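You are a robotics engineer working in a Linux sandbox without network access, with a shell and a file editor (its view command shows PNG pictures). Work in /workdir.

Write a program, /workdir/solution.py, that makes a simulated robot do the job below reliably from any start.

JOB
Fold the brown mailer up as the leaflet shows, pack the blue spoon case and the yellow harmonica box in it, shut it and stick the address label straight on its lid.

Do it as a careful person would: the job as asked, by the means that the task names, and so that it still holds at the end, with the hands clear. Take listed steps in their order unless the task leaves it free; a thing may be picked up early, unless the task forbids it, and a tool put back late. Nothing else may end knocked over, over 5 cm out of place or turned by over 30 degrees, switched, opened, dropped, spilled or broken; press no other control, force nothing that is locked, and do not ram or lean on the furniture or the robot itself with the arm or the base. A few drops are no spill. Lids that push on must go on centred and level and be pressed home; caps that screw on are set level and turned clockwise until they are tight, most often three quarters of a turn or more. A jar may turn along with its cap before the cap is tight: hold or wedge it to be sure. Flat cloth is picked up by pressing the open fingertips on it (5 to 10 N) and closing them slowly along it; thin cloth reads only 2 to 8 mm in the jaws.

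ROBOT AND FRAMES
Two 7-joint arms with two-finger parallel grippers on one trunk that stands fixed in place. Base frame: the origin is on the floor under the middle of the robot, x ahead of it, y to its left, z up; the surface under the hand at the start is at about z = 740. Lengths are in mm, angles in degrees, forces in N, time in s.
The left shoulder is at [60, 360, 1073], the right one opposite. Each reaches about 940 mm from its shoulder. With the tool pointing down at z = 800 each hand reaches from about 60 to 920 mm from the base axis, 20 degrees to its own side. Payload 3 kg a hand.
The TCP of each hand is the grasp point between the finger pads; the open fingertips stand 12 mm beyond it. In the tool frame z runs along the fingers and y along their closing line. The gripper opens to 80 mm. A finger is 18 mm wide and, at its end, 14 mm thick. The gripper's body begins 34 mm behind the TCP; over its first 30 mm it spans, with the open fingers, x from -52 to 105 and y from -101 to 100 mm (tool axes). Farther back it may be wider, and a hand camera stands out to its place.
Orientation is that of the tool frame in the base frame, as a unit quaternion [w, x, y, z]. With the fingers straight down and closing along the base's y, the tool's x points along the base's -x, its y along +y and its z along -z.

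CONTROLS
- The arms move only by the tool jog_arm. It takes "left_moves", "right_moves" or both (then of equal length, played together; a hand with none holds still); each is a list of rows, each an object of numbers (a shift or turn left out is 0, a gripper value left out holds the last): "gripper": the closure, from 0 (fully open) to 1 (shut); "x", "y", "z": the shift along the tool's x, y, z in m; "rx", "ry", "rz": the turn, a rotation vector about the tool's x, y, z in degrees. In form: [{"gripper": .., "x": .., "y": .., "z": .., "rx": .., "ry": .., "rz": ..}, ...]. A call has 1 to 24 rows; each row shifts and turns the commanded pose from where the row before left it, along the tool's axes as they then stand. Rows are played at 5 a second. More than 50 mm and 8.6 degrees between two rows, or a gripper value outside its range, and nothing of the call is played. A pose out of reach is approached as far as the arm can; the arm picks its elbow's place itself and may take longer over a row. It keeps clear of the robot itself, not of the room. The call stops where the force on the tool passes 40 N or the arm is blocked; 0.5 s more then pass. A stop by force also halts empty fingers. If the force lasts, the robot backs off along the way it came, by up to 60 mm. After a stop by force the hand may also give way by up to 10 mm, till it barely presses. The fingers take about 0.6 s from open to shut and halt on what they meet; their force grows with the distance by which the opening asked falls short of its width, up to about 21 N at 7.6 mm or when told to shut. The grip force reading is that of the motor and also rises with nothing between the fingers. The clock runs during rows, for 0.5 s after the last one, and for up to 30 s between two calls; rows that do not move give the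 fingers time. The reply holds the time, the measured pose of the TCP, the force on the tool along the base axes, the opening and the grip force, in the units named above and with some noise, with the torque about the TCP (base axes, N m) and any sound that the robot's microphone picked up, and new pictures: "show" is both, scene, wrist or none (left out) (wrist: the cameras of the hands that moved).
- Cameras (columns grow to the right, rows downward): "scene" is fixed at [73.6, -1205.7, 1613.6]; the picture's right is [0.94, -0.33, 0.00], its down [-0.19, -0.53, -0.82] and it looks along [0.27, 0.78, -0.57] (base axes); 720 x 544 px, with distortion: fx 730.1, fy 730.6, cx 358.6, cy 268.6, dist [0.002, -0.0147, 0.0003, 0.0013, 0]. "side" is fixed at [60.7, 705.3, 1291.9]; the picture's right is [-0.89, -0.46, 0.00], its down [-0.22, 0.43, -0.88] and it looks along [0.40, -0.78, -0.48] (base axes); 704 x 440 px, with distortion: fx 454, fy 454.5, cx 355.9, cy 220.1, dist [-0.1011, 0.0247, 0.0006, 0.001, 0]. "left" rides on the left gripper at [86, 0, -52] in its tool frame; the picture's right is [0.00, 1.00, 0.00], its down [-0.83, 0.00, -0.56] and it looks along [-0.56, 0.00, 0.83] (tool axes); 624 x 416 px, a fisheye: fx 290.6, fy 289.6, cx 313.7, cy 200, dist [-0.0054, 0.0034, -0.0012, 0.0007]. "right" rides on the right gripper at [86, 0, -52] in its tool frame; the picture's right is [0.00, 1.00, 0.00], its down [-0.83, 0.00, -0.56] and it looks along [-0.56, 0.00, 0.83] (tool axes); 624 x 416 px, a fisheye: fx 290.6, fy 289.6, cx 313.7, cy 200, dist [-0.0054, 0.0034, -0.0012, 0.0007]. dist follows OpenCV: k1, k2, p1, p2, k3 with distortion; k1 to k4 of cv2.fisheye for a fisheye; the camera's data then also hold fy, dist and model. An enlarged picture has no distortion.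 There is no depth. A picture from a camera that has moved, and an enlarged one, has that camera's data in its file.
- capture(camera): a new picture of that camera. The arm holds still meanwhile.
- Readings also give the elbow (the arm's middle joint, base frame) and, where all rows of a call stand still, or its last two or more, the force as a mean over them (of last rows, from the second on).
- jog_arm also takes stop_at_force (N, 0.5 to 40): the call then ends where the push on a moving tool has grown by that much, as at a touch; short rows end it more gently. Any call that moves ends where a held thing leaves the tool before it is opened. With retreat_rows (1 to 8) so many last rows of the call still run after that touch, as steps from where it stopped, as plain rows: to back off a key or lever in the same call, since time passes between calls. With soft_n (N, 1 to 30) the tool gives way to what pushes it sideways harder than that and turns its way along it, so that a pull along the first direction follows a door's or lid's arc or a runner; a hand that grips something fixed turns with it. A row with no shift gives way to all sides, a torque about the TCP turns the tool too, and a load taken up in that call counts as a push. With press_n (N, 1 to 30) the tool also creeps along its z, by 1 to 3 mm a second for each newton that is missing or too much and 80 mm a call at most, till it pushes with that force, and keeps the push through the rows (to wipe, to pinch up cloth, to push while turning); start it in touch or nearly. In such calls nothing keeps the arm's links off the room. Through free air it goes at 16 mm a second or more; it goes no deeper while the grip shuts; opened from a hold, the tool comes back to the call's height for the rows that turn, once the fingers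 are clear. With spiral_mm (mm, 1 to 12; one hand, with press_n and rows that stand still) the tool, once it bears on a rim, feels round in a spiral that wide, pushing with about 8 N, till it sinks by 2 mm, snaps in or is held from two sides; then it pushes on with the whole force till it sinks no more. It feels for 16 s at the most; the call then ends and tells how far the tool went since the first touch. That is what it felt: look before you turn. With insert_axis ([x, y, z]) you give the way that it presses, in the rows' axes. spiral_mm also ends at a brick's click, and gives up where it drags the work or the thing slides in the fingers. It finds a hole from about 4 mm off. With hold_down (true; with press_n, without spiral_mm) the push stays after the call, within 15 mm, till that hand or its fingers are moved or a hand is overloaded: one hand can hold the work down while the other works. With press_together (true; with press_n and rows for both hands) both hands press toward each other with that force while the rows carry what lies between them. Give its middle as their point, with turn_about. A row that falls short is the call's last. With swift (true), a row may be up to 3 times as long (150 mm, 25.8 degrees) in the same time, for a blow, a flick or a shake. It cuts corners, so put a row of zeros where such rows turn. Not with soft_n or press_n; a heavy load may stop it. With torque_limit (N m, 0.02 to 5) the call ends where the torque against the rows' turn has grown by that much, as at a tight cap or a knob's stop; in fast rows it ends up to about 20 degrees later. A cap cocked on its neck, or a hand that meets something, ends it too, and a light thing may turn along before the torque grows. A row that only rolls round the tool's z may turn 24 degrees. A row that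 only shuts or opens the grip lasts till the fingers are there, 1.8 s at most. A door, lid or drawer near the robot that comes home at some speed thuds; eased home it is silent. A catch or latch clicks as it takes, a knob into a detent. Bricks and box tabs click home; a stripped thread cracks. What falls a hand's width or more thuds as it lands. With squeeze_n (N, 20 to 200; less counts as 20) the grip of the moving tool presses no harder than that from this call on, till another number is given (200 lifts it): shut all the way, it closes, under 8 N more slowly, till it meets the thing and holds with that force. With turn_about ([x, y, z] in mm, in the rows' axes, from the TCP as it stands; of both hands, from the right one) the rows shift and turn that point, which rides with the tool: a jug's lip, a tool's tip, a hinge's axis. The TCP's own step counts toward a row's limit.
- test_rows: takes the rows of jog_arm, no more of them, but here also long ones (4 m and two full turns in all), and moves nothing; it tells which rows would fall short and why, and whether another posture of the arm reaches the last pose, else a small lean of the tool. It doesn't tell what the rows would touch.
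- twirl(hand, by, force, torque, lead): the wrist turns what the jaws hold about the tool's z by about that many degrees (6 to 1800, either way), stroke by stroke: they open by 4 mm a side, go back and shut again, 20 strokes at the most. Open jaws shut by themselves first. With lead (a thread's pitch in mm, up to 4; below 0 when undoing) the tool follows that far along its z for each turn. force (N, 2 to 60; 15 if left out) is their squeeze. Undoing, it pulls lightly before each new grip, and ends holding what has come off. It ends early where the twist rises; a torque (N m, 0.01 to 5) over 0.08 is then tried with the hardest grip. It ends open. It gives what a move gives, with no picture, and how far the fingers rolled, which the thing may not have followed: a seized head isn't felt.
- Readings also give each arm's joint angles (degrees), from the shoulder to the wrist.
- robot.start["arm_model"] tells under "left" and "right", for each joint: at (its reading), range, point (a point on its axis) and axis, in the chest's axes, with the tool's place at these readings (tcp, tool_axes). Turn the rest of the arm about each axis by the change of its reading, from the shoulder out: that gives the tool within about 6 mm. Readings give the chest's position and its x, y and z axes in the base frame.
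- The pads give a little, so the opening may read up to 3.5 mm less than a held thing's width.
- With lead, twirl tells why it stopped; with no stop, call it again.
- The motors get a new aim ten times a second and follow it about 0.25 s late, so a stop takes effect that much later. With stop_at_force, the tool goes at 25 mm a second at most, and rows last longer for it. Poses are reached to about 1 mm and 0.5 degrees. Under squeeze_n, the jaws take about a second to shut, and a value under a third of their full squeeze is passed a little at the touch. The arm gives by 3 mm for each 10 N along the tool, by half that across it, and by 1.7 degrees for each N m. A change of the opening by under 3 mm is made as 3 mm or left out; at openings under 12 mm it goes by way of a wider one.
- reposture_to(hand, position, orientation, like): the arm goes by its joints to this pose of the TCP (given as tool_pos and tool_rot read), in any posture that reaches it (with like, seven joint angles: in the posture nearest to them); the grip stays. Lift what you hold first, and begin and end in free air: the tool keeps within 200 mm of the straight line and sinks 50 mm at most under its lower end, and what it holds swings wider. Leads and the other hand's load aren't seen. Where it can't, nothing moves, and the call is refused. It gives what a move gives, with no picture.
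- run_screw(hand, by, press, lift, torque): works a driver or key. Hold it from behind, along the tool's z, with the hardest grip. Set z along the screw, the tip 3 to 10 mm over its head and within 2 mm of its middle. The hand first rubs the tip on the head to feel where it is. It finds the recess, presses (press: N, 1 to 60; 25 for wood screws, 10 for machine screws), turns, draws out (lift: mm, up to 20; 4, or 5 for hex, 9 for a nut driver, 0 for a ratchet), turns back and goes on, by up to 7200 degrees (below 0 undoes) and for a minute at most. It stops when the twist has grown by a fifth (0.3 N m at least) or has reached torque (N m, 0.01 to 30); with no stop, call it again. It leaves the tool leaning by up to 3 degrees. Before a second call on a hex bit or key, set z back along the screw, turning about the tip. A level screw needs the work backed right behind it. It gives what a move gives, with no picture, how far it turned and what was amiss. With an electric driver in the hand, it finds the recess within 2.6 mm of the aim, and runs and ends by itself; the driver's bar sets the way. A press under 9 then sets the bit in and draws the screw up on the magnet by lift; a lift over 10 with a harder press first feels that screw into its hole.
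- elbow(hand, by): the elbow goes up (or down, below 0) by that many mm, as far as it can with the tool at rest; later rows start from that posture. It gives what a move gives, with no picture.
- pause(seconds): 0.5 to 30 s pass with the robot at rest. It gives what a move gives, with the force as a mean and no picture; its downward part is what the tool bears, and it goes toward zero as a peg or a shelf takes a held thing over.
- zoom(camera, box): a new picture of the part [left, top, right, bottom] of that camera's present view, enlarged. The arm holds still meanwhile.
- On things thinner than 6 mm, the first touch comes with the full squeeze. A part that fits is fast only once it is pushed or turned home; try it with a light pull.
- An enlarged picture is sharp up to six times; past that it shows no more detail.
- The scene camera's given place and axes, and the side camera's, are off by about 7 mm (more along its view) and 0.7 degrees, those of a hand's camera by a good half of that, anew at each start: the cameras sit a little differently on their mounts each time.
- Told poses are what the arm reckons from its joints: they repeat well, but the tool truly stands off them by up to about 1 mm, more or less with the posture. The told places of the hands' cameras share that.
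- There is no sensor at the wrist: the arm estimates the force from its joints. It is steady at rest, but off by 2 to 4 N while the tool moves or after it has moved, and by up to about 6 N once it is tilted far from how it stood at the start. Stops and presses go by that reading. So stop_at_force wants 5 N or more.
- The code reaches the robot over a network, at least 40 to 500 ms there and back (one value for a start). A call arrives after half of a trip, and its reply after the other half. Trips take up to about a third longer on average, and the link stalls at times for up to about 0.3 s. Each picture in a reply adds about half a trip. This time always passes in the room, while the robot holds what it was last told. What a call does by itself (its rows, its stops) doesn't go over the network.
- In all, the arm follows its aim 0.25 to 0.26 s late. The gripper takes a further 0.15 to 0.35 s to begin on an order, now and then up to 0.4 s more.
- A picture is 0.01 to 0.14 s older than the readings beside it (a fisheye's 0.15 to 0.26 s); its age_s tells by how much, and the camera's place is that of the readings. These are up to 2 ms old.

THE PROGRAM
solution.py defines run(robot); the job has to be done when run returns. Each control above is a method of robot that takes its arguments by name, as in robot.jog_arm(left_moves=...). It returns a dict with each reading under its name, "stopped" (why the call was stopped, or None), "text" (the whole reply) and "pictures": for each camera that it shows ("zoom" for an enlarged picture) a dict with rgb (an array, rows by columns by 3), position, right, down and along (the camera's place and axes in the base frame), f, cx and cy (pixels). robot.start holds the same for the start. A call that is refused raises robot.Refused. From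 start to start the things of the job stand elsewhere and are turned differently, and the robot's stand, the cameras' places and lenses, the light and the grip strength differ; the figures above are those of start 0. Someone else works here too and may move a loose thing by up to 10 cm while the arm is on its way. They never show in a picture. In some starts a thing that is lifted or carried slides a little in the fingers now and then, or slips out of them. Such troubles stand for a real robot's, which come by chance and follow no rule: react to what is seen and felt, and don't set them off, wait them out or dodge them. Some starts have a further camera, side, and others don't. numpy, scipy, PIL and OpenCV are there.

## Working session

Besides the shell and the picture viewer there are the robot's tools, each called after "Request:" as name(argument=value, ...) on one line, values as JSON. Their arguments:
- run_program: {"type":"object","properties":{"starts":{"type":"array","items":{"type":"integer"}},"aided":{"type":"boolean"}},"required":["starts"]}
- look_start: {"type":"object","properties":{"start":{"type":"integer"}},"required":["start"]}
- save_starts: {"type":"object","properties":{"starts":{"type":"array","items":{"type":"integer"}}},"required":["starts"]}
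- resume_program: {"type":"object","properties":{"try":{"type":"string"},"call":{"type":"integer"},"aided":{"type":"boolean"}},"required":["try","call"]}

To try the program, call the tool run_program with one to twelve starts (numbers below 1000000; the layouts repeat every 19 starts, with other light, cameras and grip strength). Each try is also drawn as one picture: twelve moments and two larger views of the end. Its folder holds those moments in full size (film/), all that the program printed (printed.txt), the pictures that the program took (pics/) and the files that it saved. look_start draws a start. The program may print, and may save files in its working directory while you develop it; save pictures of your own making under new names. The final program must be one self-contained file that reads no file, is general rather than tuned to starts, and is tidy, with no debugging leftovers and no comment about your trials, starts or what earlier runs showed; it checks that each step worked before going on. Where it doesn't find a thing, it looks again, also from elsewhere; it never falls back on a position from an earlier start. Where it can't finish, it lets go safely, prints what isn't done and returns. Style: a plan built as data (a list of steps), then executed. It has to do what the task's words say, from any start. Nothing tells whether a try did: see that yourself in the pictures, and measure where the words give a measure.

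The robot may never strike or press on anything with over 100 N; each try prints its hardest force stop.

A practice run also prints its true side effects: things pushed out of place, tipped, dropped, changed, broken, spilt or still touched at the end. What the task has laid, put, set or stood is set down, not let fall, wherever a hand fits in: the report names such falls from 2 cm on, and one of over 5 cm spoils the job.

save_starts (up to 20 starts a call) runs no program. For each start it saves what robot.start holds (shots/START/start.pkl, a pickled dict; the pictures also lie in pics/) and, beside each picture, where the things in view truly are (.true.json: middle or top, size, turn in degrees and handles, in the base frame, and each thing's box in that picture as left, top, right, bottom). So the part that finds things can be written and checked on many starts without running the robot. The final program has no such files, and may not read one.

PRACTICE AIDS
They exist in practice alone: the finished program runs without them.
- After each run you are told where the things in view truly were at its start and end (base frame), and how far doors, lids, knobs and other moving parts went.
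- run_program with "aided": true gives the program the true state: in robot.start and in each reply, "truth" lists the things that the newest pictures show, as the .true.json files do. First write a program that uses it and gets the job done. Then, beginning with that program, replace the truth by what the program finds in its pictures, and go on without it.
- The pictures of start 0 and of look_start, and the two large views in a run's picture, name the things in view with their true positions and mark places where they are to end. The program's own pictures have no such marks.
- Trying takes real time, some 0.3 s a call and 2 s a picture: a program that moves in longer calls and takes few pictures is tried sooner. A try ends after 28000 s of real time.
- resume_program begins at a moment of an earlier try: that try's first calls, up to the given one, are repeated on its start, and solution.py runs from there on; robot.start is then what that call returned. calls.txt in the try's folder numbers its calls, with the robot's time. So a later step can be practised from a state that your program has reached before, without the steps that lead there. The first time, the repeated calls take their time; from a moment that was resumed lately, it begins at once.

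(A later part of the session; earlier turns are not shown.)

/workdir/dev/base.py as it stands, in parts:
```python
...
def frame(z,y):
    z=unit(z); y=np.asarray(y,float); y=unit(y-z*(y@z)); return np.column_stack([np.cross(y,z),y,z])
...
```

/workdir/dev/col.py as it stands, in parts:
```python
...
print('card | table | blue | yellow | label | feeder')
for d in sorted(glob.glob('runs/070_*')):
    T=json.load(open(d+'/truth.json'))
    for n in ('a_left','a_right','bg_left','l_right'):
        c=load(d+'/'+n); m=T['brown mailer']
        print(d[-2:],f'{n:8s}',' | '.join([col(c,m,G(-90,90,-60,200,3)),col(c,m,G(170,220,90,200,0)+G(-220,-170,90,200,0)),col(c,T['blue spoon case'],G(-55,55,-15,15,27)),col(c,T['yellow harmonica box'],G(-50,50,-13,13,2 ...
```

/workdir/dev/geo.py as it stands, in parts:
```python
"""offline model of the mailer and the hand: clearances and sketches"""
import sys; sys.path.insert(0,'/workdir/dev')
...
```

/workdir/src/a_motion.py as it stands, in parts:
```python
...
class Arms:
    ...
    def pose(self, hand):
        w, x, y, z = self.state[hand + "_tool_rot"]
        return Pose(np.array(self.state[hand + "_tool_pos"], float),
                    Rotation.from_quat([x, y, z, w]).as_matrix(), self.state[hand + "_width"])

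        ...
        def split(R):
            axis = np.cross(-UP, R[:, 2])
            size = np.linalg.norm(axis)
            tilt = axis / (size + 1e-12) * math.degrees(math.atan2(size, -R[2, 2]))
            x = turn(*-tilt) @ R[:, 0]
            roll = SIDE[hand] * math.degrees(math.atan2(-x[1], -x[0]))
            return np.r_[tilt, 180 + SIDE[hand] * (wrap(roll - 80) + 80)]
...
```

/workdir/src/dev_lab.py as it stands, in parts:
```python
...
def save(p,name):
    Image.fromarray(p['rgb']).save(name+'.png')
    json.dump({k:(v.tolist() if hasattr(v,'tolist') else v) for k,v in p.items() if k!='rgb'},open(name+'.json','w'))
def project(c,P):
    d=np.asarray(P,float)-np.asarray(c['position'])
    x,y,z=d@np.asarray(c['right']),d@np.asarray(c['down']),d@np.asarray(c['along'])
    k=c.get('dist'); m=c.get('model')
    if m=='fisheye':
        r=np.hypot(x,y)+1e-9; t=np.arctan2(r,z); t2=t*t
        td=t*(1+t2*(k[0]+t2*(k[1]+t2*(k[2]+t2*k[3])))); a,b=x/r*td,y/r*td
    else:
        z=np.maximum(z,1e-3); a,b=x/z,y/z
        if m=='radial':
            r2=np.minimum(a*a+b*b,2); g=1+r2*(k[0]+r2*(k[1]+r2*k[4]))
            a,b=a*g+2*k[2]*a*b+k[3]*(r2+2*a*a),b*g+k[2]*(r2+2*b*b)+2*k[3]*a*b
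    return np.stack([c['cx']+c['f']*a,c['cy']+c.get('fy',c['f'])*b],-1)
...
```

View /tmp/v.png

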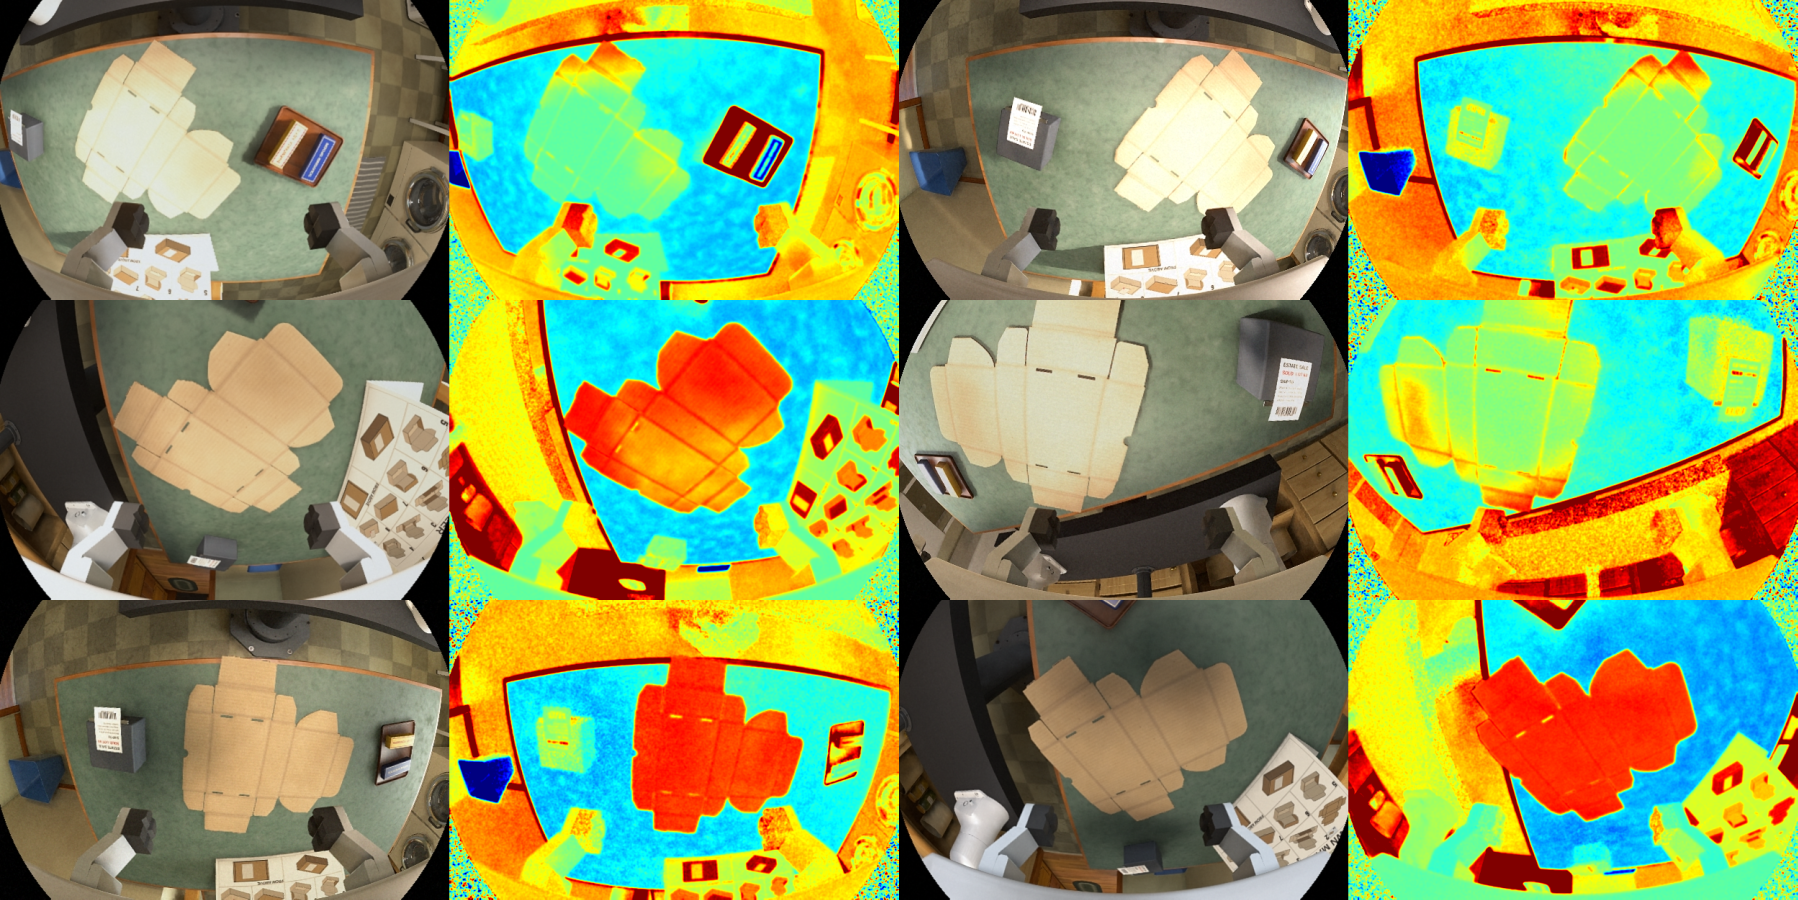

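```bash
cd /workdir; mkdir -p v2; cat > v2/a_head.py <<'E'
"""Fold the mailer, pack the spoon case and the harmonica box, shut it and label it.

Lengths are in mm, angles in degrees. Places on the mailer are given in its own frame: u along
its length (to the right as seen from its front), v toward its lid, z above the table. Moves are
written for the right side; `side` -1 mirrors them for the left hand.
"""
import copy
import math
import re
from collections import namedtuple

import cv2
import numpy as np
from scipy.optimize import least_squares
from scipy.spatial.transform import Rotation

LEFT, RIGHT = -1, 1
NAME = {LEFT: "left", RIGHT: "right"}
UP = np.array([0.0, 0.0, 1.0])
TABLE = 740.0       # height of the table top
TIP = 12.0          # the fingertips stand this far beyond the TCP
BOARD = 2.8         # thickness of the card
HINGE = 60.4        # height of the lid's crease on the folded box
RIM = 61.8          # height of its walls
SQUARE = -90.0      # the turn at which the mailer's front faces the robot

Pose = namedtuple("Pose", "p R width")


class Trouble(Exception):
    """A step did not do what it should."""


def require(condition, complaint):
    if not condition:
        raise Trouble(complaint)


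# ---------------------------------------------------------------- geometry

def sin(deg):
    return np.sin(np.radians(deg))


def cos(deg):
    return np.cos(np.radians(deg))


def turn(x=0.0, y=0.0, z=0.0):
    """Rotation matrix of a rotation vector."""
    return cv2.Rodrigues(np.radians([x, y, z]))[0]


def turn_of(R):
    return Rotation.from_matrix(R).as_rotvec(degrees=True)


def wrap(deg, period=360.0):
    return (deg + period / 2) % period - period / 2


def span(first, last, step):
    return np.linspace(first, last, max(1, math.ceil(abs(last - first) / step - 1e-9)) + 1)


def arc(centre, radius, angle, sign=1):
    return centre[0] + sign * radius * cos(angle), centre[1] + radius * sin(angle)


def attitude(camera, lean=(0.0, 0.0)):
    """Fingers down, the hand's camera toward the azimuth `camera`, the wrist leant along `lean`."""
    return turn(-lean[1], lean[0]) @ turn(z=camera) @ np.diag([1.0, -1.0, -1.0])


class Frame:
    """A place and a turn on the table."""

    def __init__(self, x, y, yaw, z=0.0):
        self.origin = np.array([x, y, TABLE + z])
        self.yaw = yaw
        self.R = turn(z=yaw)

    def world(self, point):
        return self.origin + np.asarray(point, float) @ self.R.T

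    def local(self, point):
        return (point - self.origin) @ self.R

    def at(self, u, v, z=0.0, yaw=0.0):
        x, y, height = self.world((u, v, z))
        return Frame(x, y, self.yaw + yaw, height - TABLE)

    def toward(self, other, part):
        x, y, height = self.origin + (other.origin - self.origin) * part
        return Frame(x, y, self.yaw + wrap(other.yaw - self.yaw) * part, height - TABLE)

    def near(self, other, mm, deg):
        return np.linalg.norm(self.origin - other.origin) <= mm and abs(wrap(self.yaw - other.yaw)) <= deg

    def tipped(self, about, u=0.0, v=0.0):
        """This frame turned round its point `about` by so many degrees about u and v."""
        other = copy.copy(self)
        other.R = self.R @ turn(u, v)
        other.origin = self.world(about) - other.R @ np.asarray(about, float)
        return other

    def tool(self, side, point, camera, lean=(0, 0), width=None, contact=(0, 0, TIP)):
        """The tool pose that puts the tool's point `contact` at `point`."""
        R = attitude(camera, lean)
        p = np.asarray(point, float) - R @ contact
        if side == LEFT:
            p, R = p * [-1, 1, 1], np.diag([-1, 1, 1]) @ R @ np.diag([1, -1, 1])
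        return Pose(self.world(p), self.R @ R, width)

    def carry(self, pose, other):
        """Where a pose goes when this frame goes to the other."""
        return Pose(other.world(self.local(pose.p)), other.R @ self.R.T @ pose.R, pose.width)


E
cat > v2/c_sight.py <<'E'
# ---------------------------------------------------------------- shapes

Panel = namedtuple("Panel", "outline parent point axis", defaults=(None, None, None))


class Shape:
    """Flat panels joined by creases, and the mix of red, green and blue in which they stand out."""

    def __init__(self, name, tint, panels, thickness=0.0):
        self.name, self.tint, self.thickness = name, tint, thickness
        self.panels = {key: panel._replace(outline=self.dotted(panel.outline)) for key, panel in panels.items()}
        self.owner = np.concatenate([[key] * len(panel.outline) for key, panel in self.panels.items()])

    @staticmethod
    def dotted(corners):
        corners = np.array(corners, float)
        sides = zip(corners, np.roll(corners, -1, 0))
        return np.array([a + (b - a) * t for a, b in sides for t in span(0, 1, 5 / np.linalg.norm(b - a))[:-1]])

    def loops(self, frame, bends, eye):
        """Each panel's outline in the room, on the face that is turned toward the eye."""
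        placed, loops = {None: (frame.R, frame.origin)}, []
        for key, panel in self.panels.items():
            R, shift = placed[panel.parent]
            if bends.get(key):
                bend = turn(*np.multiply(panel.axis, bends[key]))
                R, shift = R @ bend, shift + R @ (panel.point - bend @ panel.point)
            placed[key] = R, shift
            loop = panel.outline @ R.T + shift
            loops.append(loop + R[:, 2] * math.copysign(self.thickness / 2, (eye - loop[0]) @ R[:, 2]))
        return loops


def oblong(u0, u1, v0, v1):
    return [(u0, v0), (u1, v0), (u1, v1), (u0, v1)]


def mailer_panels():
    def across(outline, parent, v):
        return Panel([(a, b, BOARD / 2) for a, b in outline], parent, (0, v, BOARD / 2), (np.sign(v), 0, 0))

    def along(side, outline, parent, u):
        return Panel([(side * a, b, BOARD / 2) for a, b in outline], parent, (side * u, 0, BOARD / 2), (0, -side, 0))

    notch = [(10 * cos(a), 10 * sin(a) - 122.5) for a in (180, 135, 90, 45, 0)]
    corner = [(88, 247.7), (88, 278), (85, 289), (77, 297), (66, 300)]
    ear = [(100, 66), (160, 66), (160, 105), (136, 121), (100, 121)]
    tab = [(169.1, 61), (226, 59), (226, 45), (229.5, 45), (229.5, 22), (226, 22)]
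    wing = [(92, 241), (142, 223), (142, 182), (137, 170), (126, 150), (112, 133), (92, 126)]
    panels = {
        "base": across(oblong(-103.3, 103.3, -64, 64), None, 0),
        "front": across([(-100, -122.5), *notch, (100, -122.5), (100, -64), (-100, -64)], "base", -64),
        "back": across(oblong(-100, 100, 64, 123), "base", 64),
        "lid": across(oblong(-92, 92, 123, 247.7), "back", 123),
        "tuck": across(corner + [(-a, b) for a, b in corner[::-1]], "lid", 247.7)}
    for side, name in NAME.items():
        panels.update({
            name + " front ear": along(side, [(a, -b) for a, b in ear], "front", 100),
            name + " back ear": along(side, ear, "back", 100),
            name + " wall": along(side, oblong(103.3, 162.3, -66, 66), "base", 103.3),
            name + " top": along(side, oblong(162.3, 169.1, -61, 61), name + " wall", 162.3),
            name + " inner": along(side, tab + [(a, -b) for a, b in tab[::-1]], name + " top", 169.1),
            name + " wing": along(side, wing, "lid", 92)})
    return panels


def block(name, tint, length, width, height=0.0):
    plan = oblong(-length / 2, length / 2, -width / 2, width / 2)
    faces = {"top": Panel([(u, v, height) for u, v in plan])}
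    for k in range(4 if height else 0):
        a, b = plan[k - 1], plan[k]
        faces[f"side {k}"] = Panel([(*a, 0), (*b, 0), (*b, height), (*a, height)])
    shape = Shape(name, tint, faces)
    shape.width, shape.height = width, height
    return shape


MAILER = Shape("the mailer", (1.0, -0.85, 0.0), mailer_panels(), BOARD)
SPOON_CASE = block("the spoon case", (-1.0, 0.0, 1.0), 120, 42, 22)
HARMONICA_BOX = block("the harmonica box", (0.0, 1.0, -0.7), 110, 34, 24)
LABEL = block("the label", (0.0, 0.0, 1.0), 66, 95)


# ---------------------------------------------------------------- sight

Fit = namedtuple("Fit", "frame bends support")


class View:
    """One picture of a hand's fisheye; `trims` holds each camera's offset from its told place."""

    def __init__(self, picture, side, trims):
        self.lens, self.side, self.trims = picture, side, trims
        self.rgb = cv2.GaussianBlur(np.asarray(picture["rgb"], np.float32), (0, 0), 0.6)
        self.axes = np.column_stack([picture[key] for key in ("right", "down", "along")])
        self.eye = np.array(picture["position"], float)

    def pixels(self, points):
        trim = self.trims[self.side]
        x, y, z = np.moveaxis(((points - self.eye) @ self.axes - trim[:3]) @ turn(*trim[3:]), -1, 0)
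        off = np.hypot(x, y) + 1e-9
        angle = np.minimum(np.arctan2(off, z), 1.6)
        scale = angle * np.polyval([*self.lens["dist"][::-1], 1], angle ** 2) / off
        return np.stack([self.lens["cx"] + self.lens["f"] * x * scale,
                         self.lens["cy"] + self.lens["fy"] * y * scale], -1)

    @staticmethod
    def sample(image, pixels):
        pixels = pixels.astype(np.float32)
        return cv2.remap(image, pixels[..., 0], pixels[..., 1], cv2.INTER_LINEAR, borderValue=(np.nan,) * 3)

    def tinted(self, shape):
        """The picture in the shape's tint, with print and creases smoothed away."""
        return cv2.morphologyEx(self.rgb @ np.float32(shape.tint), cv2.MORPH_CLOSE, np.ones((3, 3), np.uint8))

    def cover(self, loops):
        mask = np.zeros(self.rgb.shape[:2], np.uint8)
        for loop in loops:
            cv2.fillPoly(mask, [np.round(self.pixels(loop) * 8).astype(np.int32)], 1, shift=3)
        return mask.astype(np.float32)

    def edges(self, shape, frame, bends, reach):
        """For the shape's silhouette: its points' numbers, their normals, and the edge seen near each."""
        loops = shape.loops(frame, bends, self.eye)
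        rings = [self.pixels(loop) for loop in loops]
        spots = np.concatenate(rings)
        normals = np.concatenate([np.roll(ring, 1, 0) - np.roll(ring, -1, 0) for ring in rings])[:, ::-1] * (1, -1)
        normals /= np.linalg.norm(normals, axis=1, keepdims=True) + 1e-9
        line = lambda steps: spots[:, None] + normals[:, None] * np.reshape(steps, (1, -1, 1))
        covered = self.sample(self.cover(loops), line([-5, -2.5, 2.5, 5])) @ np.array([0.25, 0.25, -0.25, -0.25])
        normals *= np.sign(np.nan_to_num(covered))[:, None]
        steps = np.arange(-reach - 2, reach + 2.1, 0.5)
        profile = self.sample(self.tinted(shape), line(steps))
        drop = np.nan_to_num(profile[:, :-6] - profile[:, 6:])
        peak = np.clip(drop.argmax(1), 1, drop.shape[1] - 2)
        before, top, after = (drop[np.arange(len(drop)), peak + k] for k in (-1, 0, 1))
        found = steps[peak + 3] + 0.25 * (after - before) / np.maximum(2 * top - before - after, 1e-3)
        found[(top < 7) | (top < np.maximum(before, after))] = np.nan
        chosen = np.flatnonzero(np.abs(covered) > 0.45)
        return chosen, normals[chosen], (spots + normals * found[:, None])[chosen]


def fit(views, shape, frame, bends=None, loose=None, trim=False, reaches=(12, 8, 5, 3, 3)):
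    """Lay the shape's silhouette on the pictures by its place, its turn and what is named in `loose`
    (bends, or "z" for its height, each with its spread); with `trim`, also by the cameras' offsets."""
    bends, loose = bends or {}, loose or {}
    spread = np.array([30, 30, 10, 1, *loose.values(), *([3, 3, 3, 0.4, 0.4, 0.4] * 2 if trim else [])], float)

    def posed(x):
        change = dict(zip(loose, x[4:]))
        if trim:
            views[0].trims.update({LEFT: x[-12:-6], RIGHT: x[-6:]})
        return (frame.at(x[0], x[1], change.get("z", 0), x[2]),
                {key: bends.get(key, 0) + change.get(key, 0) for key in shape.panels})

    def misses(x):
        place = posed(x)
        return np.concatenate([((seen - view.pixels(np.concatenate(shape.loops(*place, view.eye))[chosen]))
                                * normals).sum(1) - x[3] for view, (chosen, normals, seen) in zip(views, edges)])

    x = np.zeros(len(spread))
    for reach in reaches:
        edges = [view.edges(shape, *posed(x), reach) for view in views]
        soft = reach / 4
        x = least_squares(lambda x: np.r_[soft * np.arctan(np.nan_to_num(misses(x)) / soft), x / spread],
                          x, x_scale=spread, max_nfev=8).x
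    hits = np.abs(np.nan_to_num(misses(x), nan=9)) < 1.5
    owners = np.concatenate([shape.owner[chosen] for chosen, _, _ in edges])
    support = {key: hits[owners == key].mean() for key in shape.panels if (owners == key).sum() >= 5}
    return Fit(*posed(x), {**support, "all": hits.sum() / max(len(hits), 30)})


CELL = 4.0
GRID = np.stack(np.meshgrid(np.arange(140, 1000, CELL), np.arange(-760, 640, CELL)), -1)


def plan_view(view, image, z):
    """The image as it falls on the level plane z above the table, over GRID."""
    return view.sample(image, view.pixels(np.dstack([GRID, np.full(GRID.shape[:2], TABLE + z)])))


def stencil(outlines, radius):
    """The outlines (x, y about the middle) drawn in cells."""
    half = math.ceil(radius / CELL)
    mask = np.zeros((2 * half + 1,) * 2, np.uint8)
    for outline in outlines:
        cv2.fillPoly(mask, [np.round((outline[:, :2] / CELL + half) * 8).astype(np.int32)], 1, shift=3)
    return mask


def candidates(views, shape, z, period, allowed=True):
    """For each view, the place on the plane z where the shape's outline stands out most; best first."""
    flat = shape.loops(Frame(0, 0, 0), {}, UP * 2000)
    radius = np.linalg.norm(np.concatenate(flat)[:, :2], axis=1).max() + 5 * CELL
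    top = np.concatenate(flat)[:, 2].max() - TABLE
    kernels = {}
    for yaw in np.arange(0, period, 6.0):
        inside = stencil([loop @ turn(z=yaw).T for loop in flat], radius)
        rim = inside - cv2.erode(inside, np.ones((9, 9), np.uint8))
        ring = cv2.dilate(inside, np.ones((7, 7), np.uint8)) - inside
        kernels[yaw] = np.float32(rim / rim.sum() - ring / ring.sum())
    found = []
    for view in views:
        image = plan_view(view, view.tinted(shape), z + top)
        seen = np.isfinite(image)
        image[~seen] = np.nanmedian(image)
        scores = {yaw: cv2.filter2D(image, -1, kernel) * (seen & allowed) for yaw, kernel in kernels.items()}
        yaw = max(scores, key=lambda yaw: scores[yaw].max())
        found.append((scores[yaw].max(), Frame(*GRID.reshape(-1, 2)[scores[yaw].argmax()], yaw, z), view))
    return [(frame, view) for _, frame, view in sorted(found, key=lambda entry: -entry[0])]


E
cat > dev/vis.py <<'E'
import sys,glob,json,time
exec(open('v2/a_head.py').read()); exec(open('v2/c_sight.py').read())
np.set_printoptions(precision=1,suppress=True,linewidth=170)
def load(n,trims):
    c=json.load(open(n+'.json')); c['rgb']=cv2.imread(n+'.png')[...,::-1]; return View(c,LEFT if 'left' in n.split('/')[-1] else RIGHT,trims)
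def err(F,t,per=360):
    T=Frame(*t['centre'][:2],t['yaw']); return f"{T.local(F.origin)[:2]} {wrap(F.yaw-T.yaw,per):.1f}"
def draw(view,shape,r,scale=1.5):
    im=cv2.resize(view.rgb[...,::-1].clip(0,255).astype(np.uint8),None,fx=scale,fy=scale,interpolation=cv2.INTER_CUBIC)
    for l in shape.loops(r.frame,r.bends,view.eye): cv2.polylines(im,[np.round(((view.pixels(l)+.5)*scale-.5)*8).astype(np.int32)],True,(255,0,255),1,cv2.LINE_AA,3)
    return im
E
cat > dev/v1.py <<'E'
exec(open('dev/vis.py').read())
res=[]
for d in sorted(glob.glob('runs/070_*')):
    T=json.load(open(d+'/truth.json')); trims={s:np.zeros(6) for s in NAME}; t0=time.time()
    V=[load(f'{d}/{a}_{h}',trims) for a in 'abc' for h in NAME.values()]
    F,v=candidates(V[:2],MAILER,0,360)[0]; r=fit([v],MAILER,F); t1=time.time()
    r2=fit(V,MAILER,r.frame,trim=True)
    print(d[-2:],'coarse',err(F,T['brown mailer']),'one',err(r.frame,T['brown mailer']),f"{r.support['all']:.2f}",'cal',err(r2.frame,T['brown mailer']),f"{r2.support['all']:.2f}",trims[LEFT],trims[RIGHT],f'{t1-t0:.1f} {time.time()-t1:.1f}s')
    print('   single:',*[err(fit([v],MAILER,r2.frame,reaches=(4,3)).frame,{'centre':r2.frame.origin,'yaw':r2.frame.yaw}) for v in V])
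    o='   '
    for sh,n,z,pic in ((SPOON_CASE,'blue spoon case',5,'bg_left'),(HARMONICA_BOX,'yellow harmonica box',5,'yg_left'),(LABEL,'address label',75,'l_right')):
        F,v=candidates(V[:2],sh,z,180)[0]; r=fit([v],sh,F,reaches=(5,3,3)); v=load(f'{d}/{pic}',trims); r3=fit([v],sh,r.frame)
        o+=f"{n[:4]} {err(r.frame,T[n],180)} {r.support['all']:.2f} near {err(r3.frame,T[n],180)} {r3.support['all']:.2f} | "
    print(o)
    for v in V:
        ch,n,seen=v.edges(MAILER,r2.frame,{},4); P=np.concatenate(MAILER.loops(r2.frame,{},v.eye))[ch]
        m=((seen-v.pixels(P))*n).sum(1); J=np.stack([((v.pixels(P+r2.frame.R[:,k])-v.pixels(P))*n).sum(1) for k in (0,1)],1)
        res.append(np.c_[r2.frame.local(P)[:,:2],J/(J**2).sum(1,keepdims=True)*m[:,None]])
np.save('/tmp/res.npy',np.concatenate(res))
E
python3 dev/v1.py
```

```text
19 coarse [-3.9  4.5] -1.0 one [-3.3  3.9] -0.2 0.94 cal [-0.   0.5] -0.1 0.93 [ 1.5  3.2 -1.3  0.2 -0.  -0. ] [-1.8  0.2  0.8  0.  -0.3 -0.1] 0.7 0.9s
   single: [-0.7 -0.4] 0.0 [-0.4  0.2] -0.0 [ 1.3 -0.8] 0.2 [-0.2  0.1] -0.1 [0.4 0.7] 0.1 [-0.3  0.2] -0.1
   blue [3.8 3.1] 0.1 0.81 near [3.5 0.1] 0.2 0.73 | yell [0.1 0.6] 0.6 0.96 near [-1.3  0.7] 0.1 0.92 | addr [-1.   1.3] -0.5 1.00 near [-1.4  1.4] -0.1 0.97 | 
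20 coarse [3.3 3.9] 2.0 one [-0.   5.1] 0.1 0.88 cal [ 0.2 -0.2] 0.1 0.94 [ 0.   1.8  6.6 -0.2 -0.3  0.2] [-1.7 -3.8 -3.  -0.  -0.3 -0. ] 0.8 1.0s
   single: [0.3 0.1] 0.1 [-0.7 -0.2] 0.0 [-0.6 -0.2] -0.1 [-0.3  0.4] -0.0 [1.  0.1] 0.2 [0.1 0.1] -0.0
   blue [0.4 0.7] 0.0 0.93 near [ 2.9 -0.2] -0.4 0.58 | yell [-0.4 -0.2] 0.2 0.99 near [-0.8  0.5] 0.4 0.98 | addr [-1.  -2.2] 0.1 1.00 near [-1.5 -0.3] 0.2 1.00 | 
23 coarse [4.2 6.6] 1.0 one [2.5 5.6] 0.3 0.91 cal [-0.8  0.8] -0.1 0.94 [ 1.2  1.5  3.  -0.6 -0.3  0.2] [-3.5  0.   5.6  0.5  0.1  0.4] 0.8 1.0s
   single: [-0.5  0.1] 0.1 [-0.6  0.2] 0.0 [-0.1 -0.5] -0.2 [0.3 0.4] -0.1 [0.7 0.2] 0.2 [-0.1 -0.2] -0.0
   blue [-3.   2.3] -0.4 0.81 near [-3.8 -1.5] -0.4 0.78 | yell [-2.  -2.4] 0.1 0.82 near [-0.4 -1. ] -0.3 0.96 | addr [-1.7 -2. ] -0.5 1.00 near [0.4 0.4] -0.2 0.97 | 
27 coarse [6. 1.] 1.0 one [ 3.  -0.9] -0.3 0.92 cal [-0.1 -0.1] 0.0 0.92 [ 3.1  4.  -2.3  0.1 -0.  -0.4] [-0.   1.2 -2.1 -0.1  0.3 -0.2] 0.8 1.0s
   single: [ 0.3 -0.3] -0.0 [-0.3 -0.2] -0.0 [0.3 0.4] 0.0 [-0.2  0.2] -0.1 [-0.  0.] 0.1 [-0.1 -0.2] -0.0
   blue [-4.8  3.2] 0.2 0.86 near [-12.8  -0.3] 0.1 0.63 | yell [-0.8  0.3] 0.1 0.96 near [-0.9 -0.2] 0.2 0.97 | addr [-0.   1.5] -0.1 1.00 near [-0.4  0.2] 0.2 0.97 | 
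30 coarse [-6.2  1.3] 0.0 one [-4.  1.] 0.7 0.87 cal [-1.1 -1.2] 0.6 0.82 [-2.2  0.  -1.3  0.1 -0.1 -0.1] [ 2.3  2.1  1.5  0.   0.1 -0.1] 0.8 1.1s
   single: [ 0.4 -0.3] 0.1 [-0.7  0.1] -0.0 [ 5.7 -0.6] -0.1 [0.1 0.3] -0.0 [0.5 0.1] 0.2 [-0.4  0.2] -0.1
   blue [-133.9  103.8] 35.9 0.73 near [-128.9   99.9] 36.3 0.50 | yell [-1.9 -3.4] 0.1 0.80 near [2.  0.5] -0.0 0.85 | addr [-3.   0.5] 0.0 1.00 near [-1.4  1.4] 0.4 0.98 | 
31 coarse [ 4.7 -6. ] 1.0 one [ 1.  -5.2] -0.7 0.89 cal [-0.9 -0. ] -0.3 0.94 [ 0.2 -2.3  0.5 -0.4  0.4 -0.3] [ 3.9  6.9 -1.2 -0.1  0.3 -0.2] 0.7 1.0s
   single: [-0.1 -0.9] -0.0 [-0.6  0.1] -0.0 [1.1 0.3] 0.1 [-0.1  0.2] -0.1 [-0.   0.2] 0.1 [-0.3  0.1] -0.1
   blue [-2.7 -2.5] -0.2 0.76 near [-4.6  0.2] -0.1 0.67 | yell [ -0.5 -12.1] 19.1 0.45 near [  2.8 -11.3] 15.3 0.19 | addr [-0.7  0. ] -0.3 1.00 near [-0.9  0.8] 0.4 0.97 | 
```

```bash
cd /workdir; cat > dev/v2.py <<'E'
exec(open('dev/vis.py').read())
R=np.load('/tmp/res.npy'); R=R[np.isfinite(R).all(1)]
key=np.round(np.c_[np.abs(R[:,0]),R[:,1]],0); R[:,2]*=np.sign(R[:,0])
im=np.full((900,520,3),255,np.uint8); P=lambda u,v:(int(20+u*2),int(630-v*2))
for k in np.unique(key,axis=0):
    m=(key==k).all(1)
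    if m.sum()<6: continue
    d=np.median(R[m,2:],0); cv2.circle(im,P(*k),1,(0,0,0),-1); cv2.line(im,P(*k),P(*(k+d*10)),(0,0,255),1)
ims=[]
for s,pic,sh,n in ((27,'bg_left',SPOON_CASE,'blue spoon case'),(20,'bg_left',SPOON_CASE,'blue spoon case'),(30,'b_left',MAILER,'brown mailer')):
    d=f'runs/070_start{s}'; T=json.load(open(d+'/truth.json'))[n]; v=load(f'{d}/{pic}',{k:np.zeros(6) for k in NAME})
    r=fit([v],sh,Frame(*T['centre'][:2],T['yaw'],5 if sh is not MAILER else 0))
    t=cv2.cvtColor(np.clip(v.tinted(sh)*2+100,0,255).astype(np.uint8),cv2.COLOR_GRAY2BGR)
    ims.append(np.hstack([draw(v,sh,r,1)[:300],t[:300]]))
cv2.imwrite('/tmp/v.png',np.hstack([im,np.vstack(ims)]))
E
python3 dev/v2.py
```

```text
(no output)
```

View /tmp/v.png

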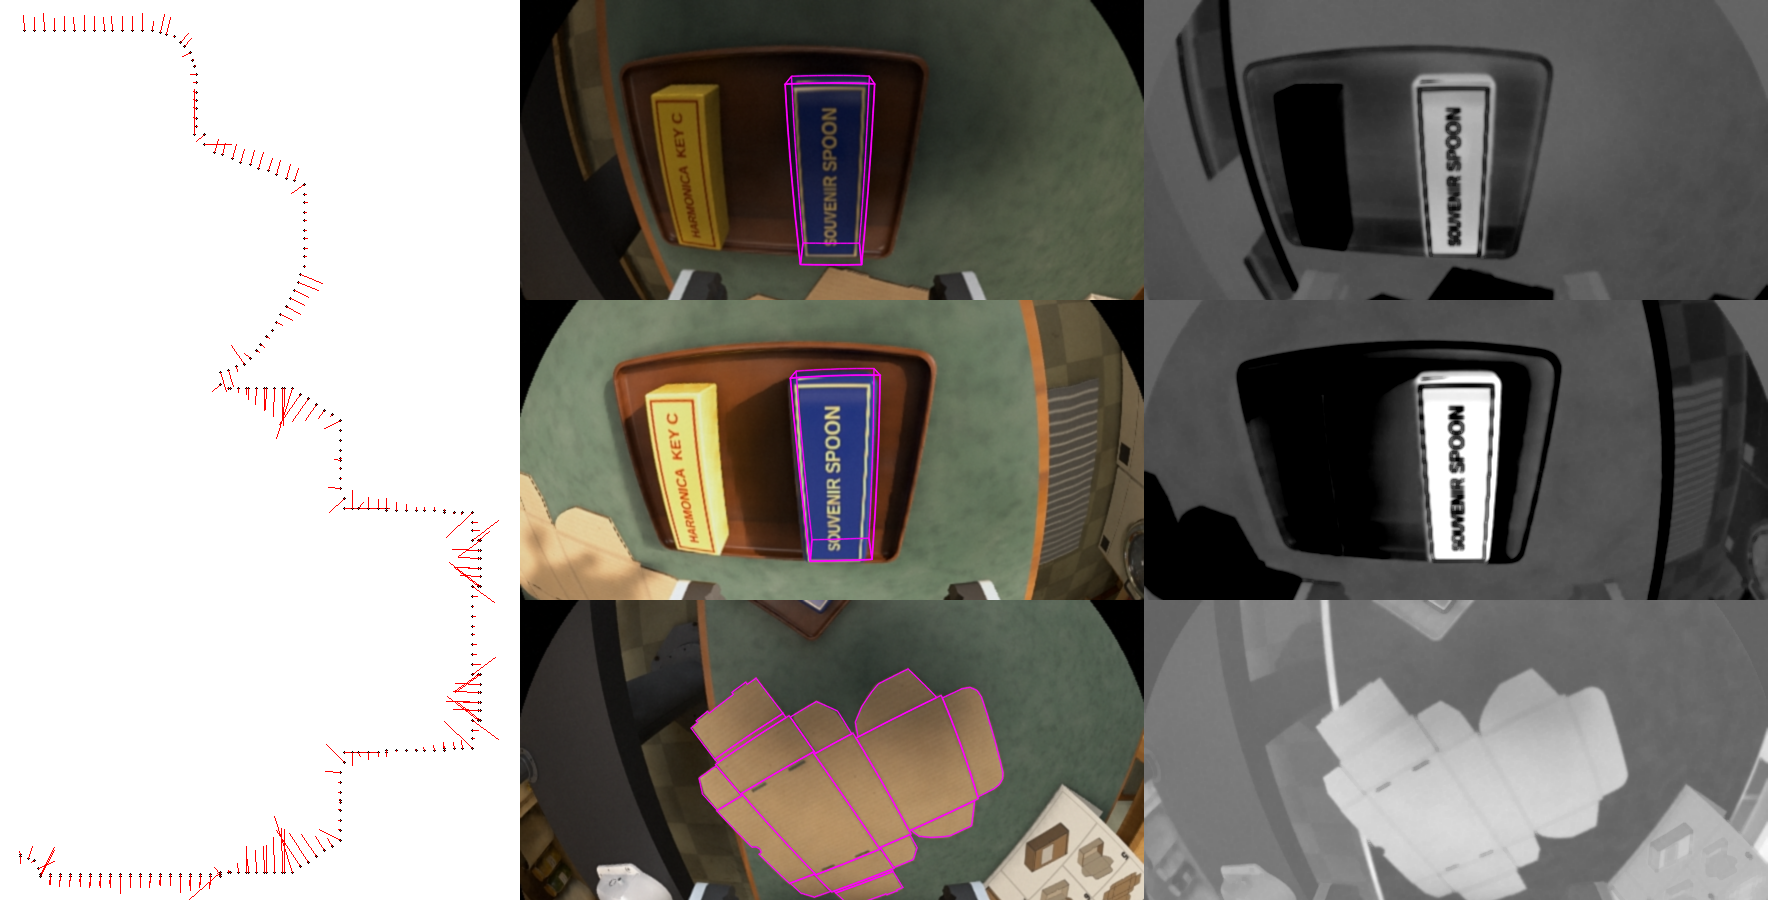

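```bash
cd /workdir; python3 - <<'E'
p='v2/c_sight.py'; s=open(p).read()
s=s.replace("- 122.5) for a","- 123) for a").replace("(-100, -122.5), *notch, (100, -122.5)","(-100, -123), *notch, (100, -123)")
s=s.replace("(85, 289), (77, 297), (66, 300)","(85, 288.5), (77, 296.5), (66, 299.2)").replace("(160, 105), (136, 121), (100, 121)","(160, 104.3), (133, 120.5), (100, 121)")
s=s.replace("(229.5, 45), (229.5, 22)","(229, 45), (229, 22)").replace("(92, 241), (142, 223), (142, 182), (137, 170), (126, 150)","(92, 240.2), (142, 222.2), (142, 182), (138, 169.5), (126.3, 150)")
s=s.replace("""        return cv2.morphologyEx(self.rgb @ np.float32(shape.tint), cv2.MORPH_CLOSE, np.ones((3, 3), np.uint8))""","""        image = np.maximum(self.rgb @ np.float32(shape.tint), 0)
        return cv2.morphologyEx(image, cv2.MORPH_CLOSE, np.ones((7, 7), np.uint8))""")
open(p,'w').write(s)
E
python3 dev/v1.py | grep -v single; python3 - <<'E'
import json,glob
for l in open('/workdir/runs/070_start30/calls.txt'): print(l.strip()[:150])
E
```

```text
19 coarse [-3.9  4.5] -1.0 one [-3.3  4.2] -0.2 0.93 cal [-0.2  0.9] -0.1 0.91 [ 1.3  3.9 -0.8  0.3 -0.  -0. ] [-2.1  0.2  1.   0.  -0.2 -0.1] 0.7 1.0s
   blue [1.4 2.2] 0.1 0.47 near [2.6 0.3] 0.3 0.75 | yell [0.1 0.8] 0.5 0.97 near [-2.   0.9] 0.1 0.95 | addr [-1.   1.6] -0.4 1.00 near [-1.1  1.6] -0.0 0.97 | 
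20 coarse [3.3 3.9] 2.0 one [-0.   5.5] 0.1 0.88 cal [0.  0.1] 0.1 0.93 [-0.   2.1  7.2 -0.1 -0.3  0.2] [-1.8 -3.5 -2.8  0.  -0.3 -0.1] 0.7 0.8s
   blue [0.4 1.1] 0.6 0.65 near [ 4.1 -1.4] -0.2 0.36 | yell [-0.5  0.3] 0.4 0.96 near [-1.1  0.6] 0.4 0.96 | addr [-1.3 -2.1] 0.0 1.00 near [-1.4 -0. ] 0.2 1.00 | 
23 coarse [4.2 6.6] 1.0 one [2.5 5.7] 0.3 0.90 cal [-0.9  1.2] -0.1 0.94 [ 1.3  2.   3.4 -0.5 -0.3  0.2] [-3.6 -0.1  5.7  0.4  0.1  0.4] 0.8 1.0s
   blue [-7.9  8.8] -0.2 0.40 near [ 1.1 -1.6] -0.4 0.80 | yell [-2.  -2.5] -0.0 0.82 near [-0.8 -1. ] -0.3 0.94 | addr [-1.8 -2. ] -0.4 1.00 near [0.5 0.5] -0.2 0.97 | 
27 coarse [6. 1.] 1.0 one [ 3.1 -0.5] -0.3 0.91 cal [0.  0.1] 0.0 0.91 [ 3.1  3.9 -1.8  0.1 -0.1 -0.3] [ 0.2  1.1 -1.6 -0.1  0.3 -0.2] 0.6 0.8s
   blue [-0.8  2.2] 0.4 0.23 near [-2.9 -0.2] 0.1 0.74 | yell [-1.   0.3] 0.0 0.96 near [-0.8 -0.2] 0.1 0.96 | addr [-0.3  1.7] -0.1 1.00 near [-0.5  0.3] 0.2 0.97 | 
30 coarse [-6.2  1.3] 0.0 one [-4.1  1.4] 0.7 0.86 cal [-1.3 -1. ] 0.7 0.82 [-2.3  0.4 -0.6  0.2 -0.1 -0.1] [ 2.2  2.   2.   0.   0.1 -0.2] 0.8 1.0s
   blue [-3.7 -6.8] 0.3 0.64 near [-2.2  0.2] 0.5 0.72 | yell [-1.7 -3.6] 0.4 0.77 near [2.6 0.4] -0.1 0.85 | addr [-3.3  0.9] 0.1 1.00 near [-1.3  1.6] 0.5 0.98 | 
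31 coarse [ 4.7 -6. ] 1.0 one [ 1.  -4.8] -0.7 0.90 cal [-1.   0.1] -0.3 0.94 [ 0.  -2.   1.1 -0.4  0.4 -0.3] [ 3.9  7.  -0.8 -0.1  0.3 -0.2] 0.7 0.9s
   blue [-1.2 -1.9] 0.6 0.59 near [1.9 0. ] -0.2 0.74 | yell [  0.1 -11.4] 18.4 0.49 near [  2.4 -11.1] 14.0 0.19 | addr [-1.4 -0.2] -0.9 0.98 near [-0.8  1. ] 0.4 0.97 | 
1 1.8 s jog_arm
2 1.8 s capture
3 2.0 s capture
4 5.2 s jog_arm
5 5.2 s capture
6 5.4 s capture
7 8.5 s jog_arm
8 8.6 s capture
9 8.8 s capture
10 11.9 s jog_arm
11 14.9 s jog_arm
12 14.9 s capture
13 16.8 s jog_arm
14 16.9 s capture
15 20.0 s jog_arm
16 20.0 s capture
```

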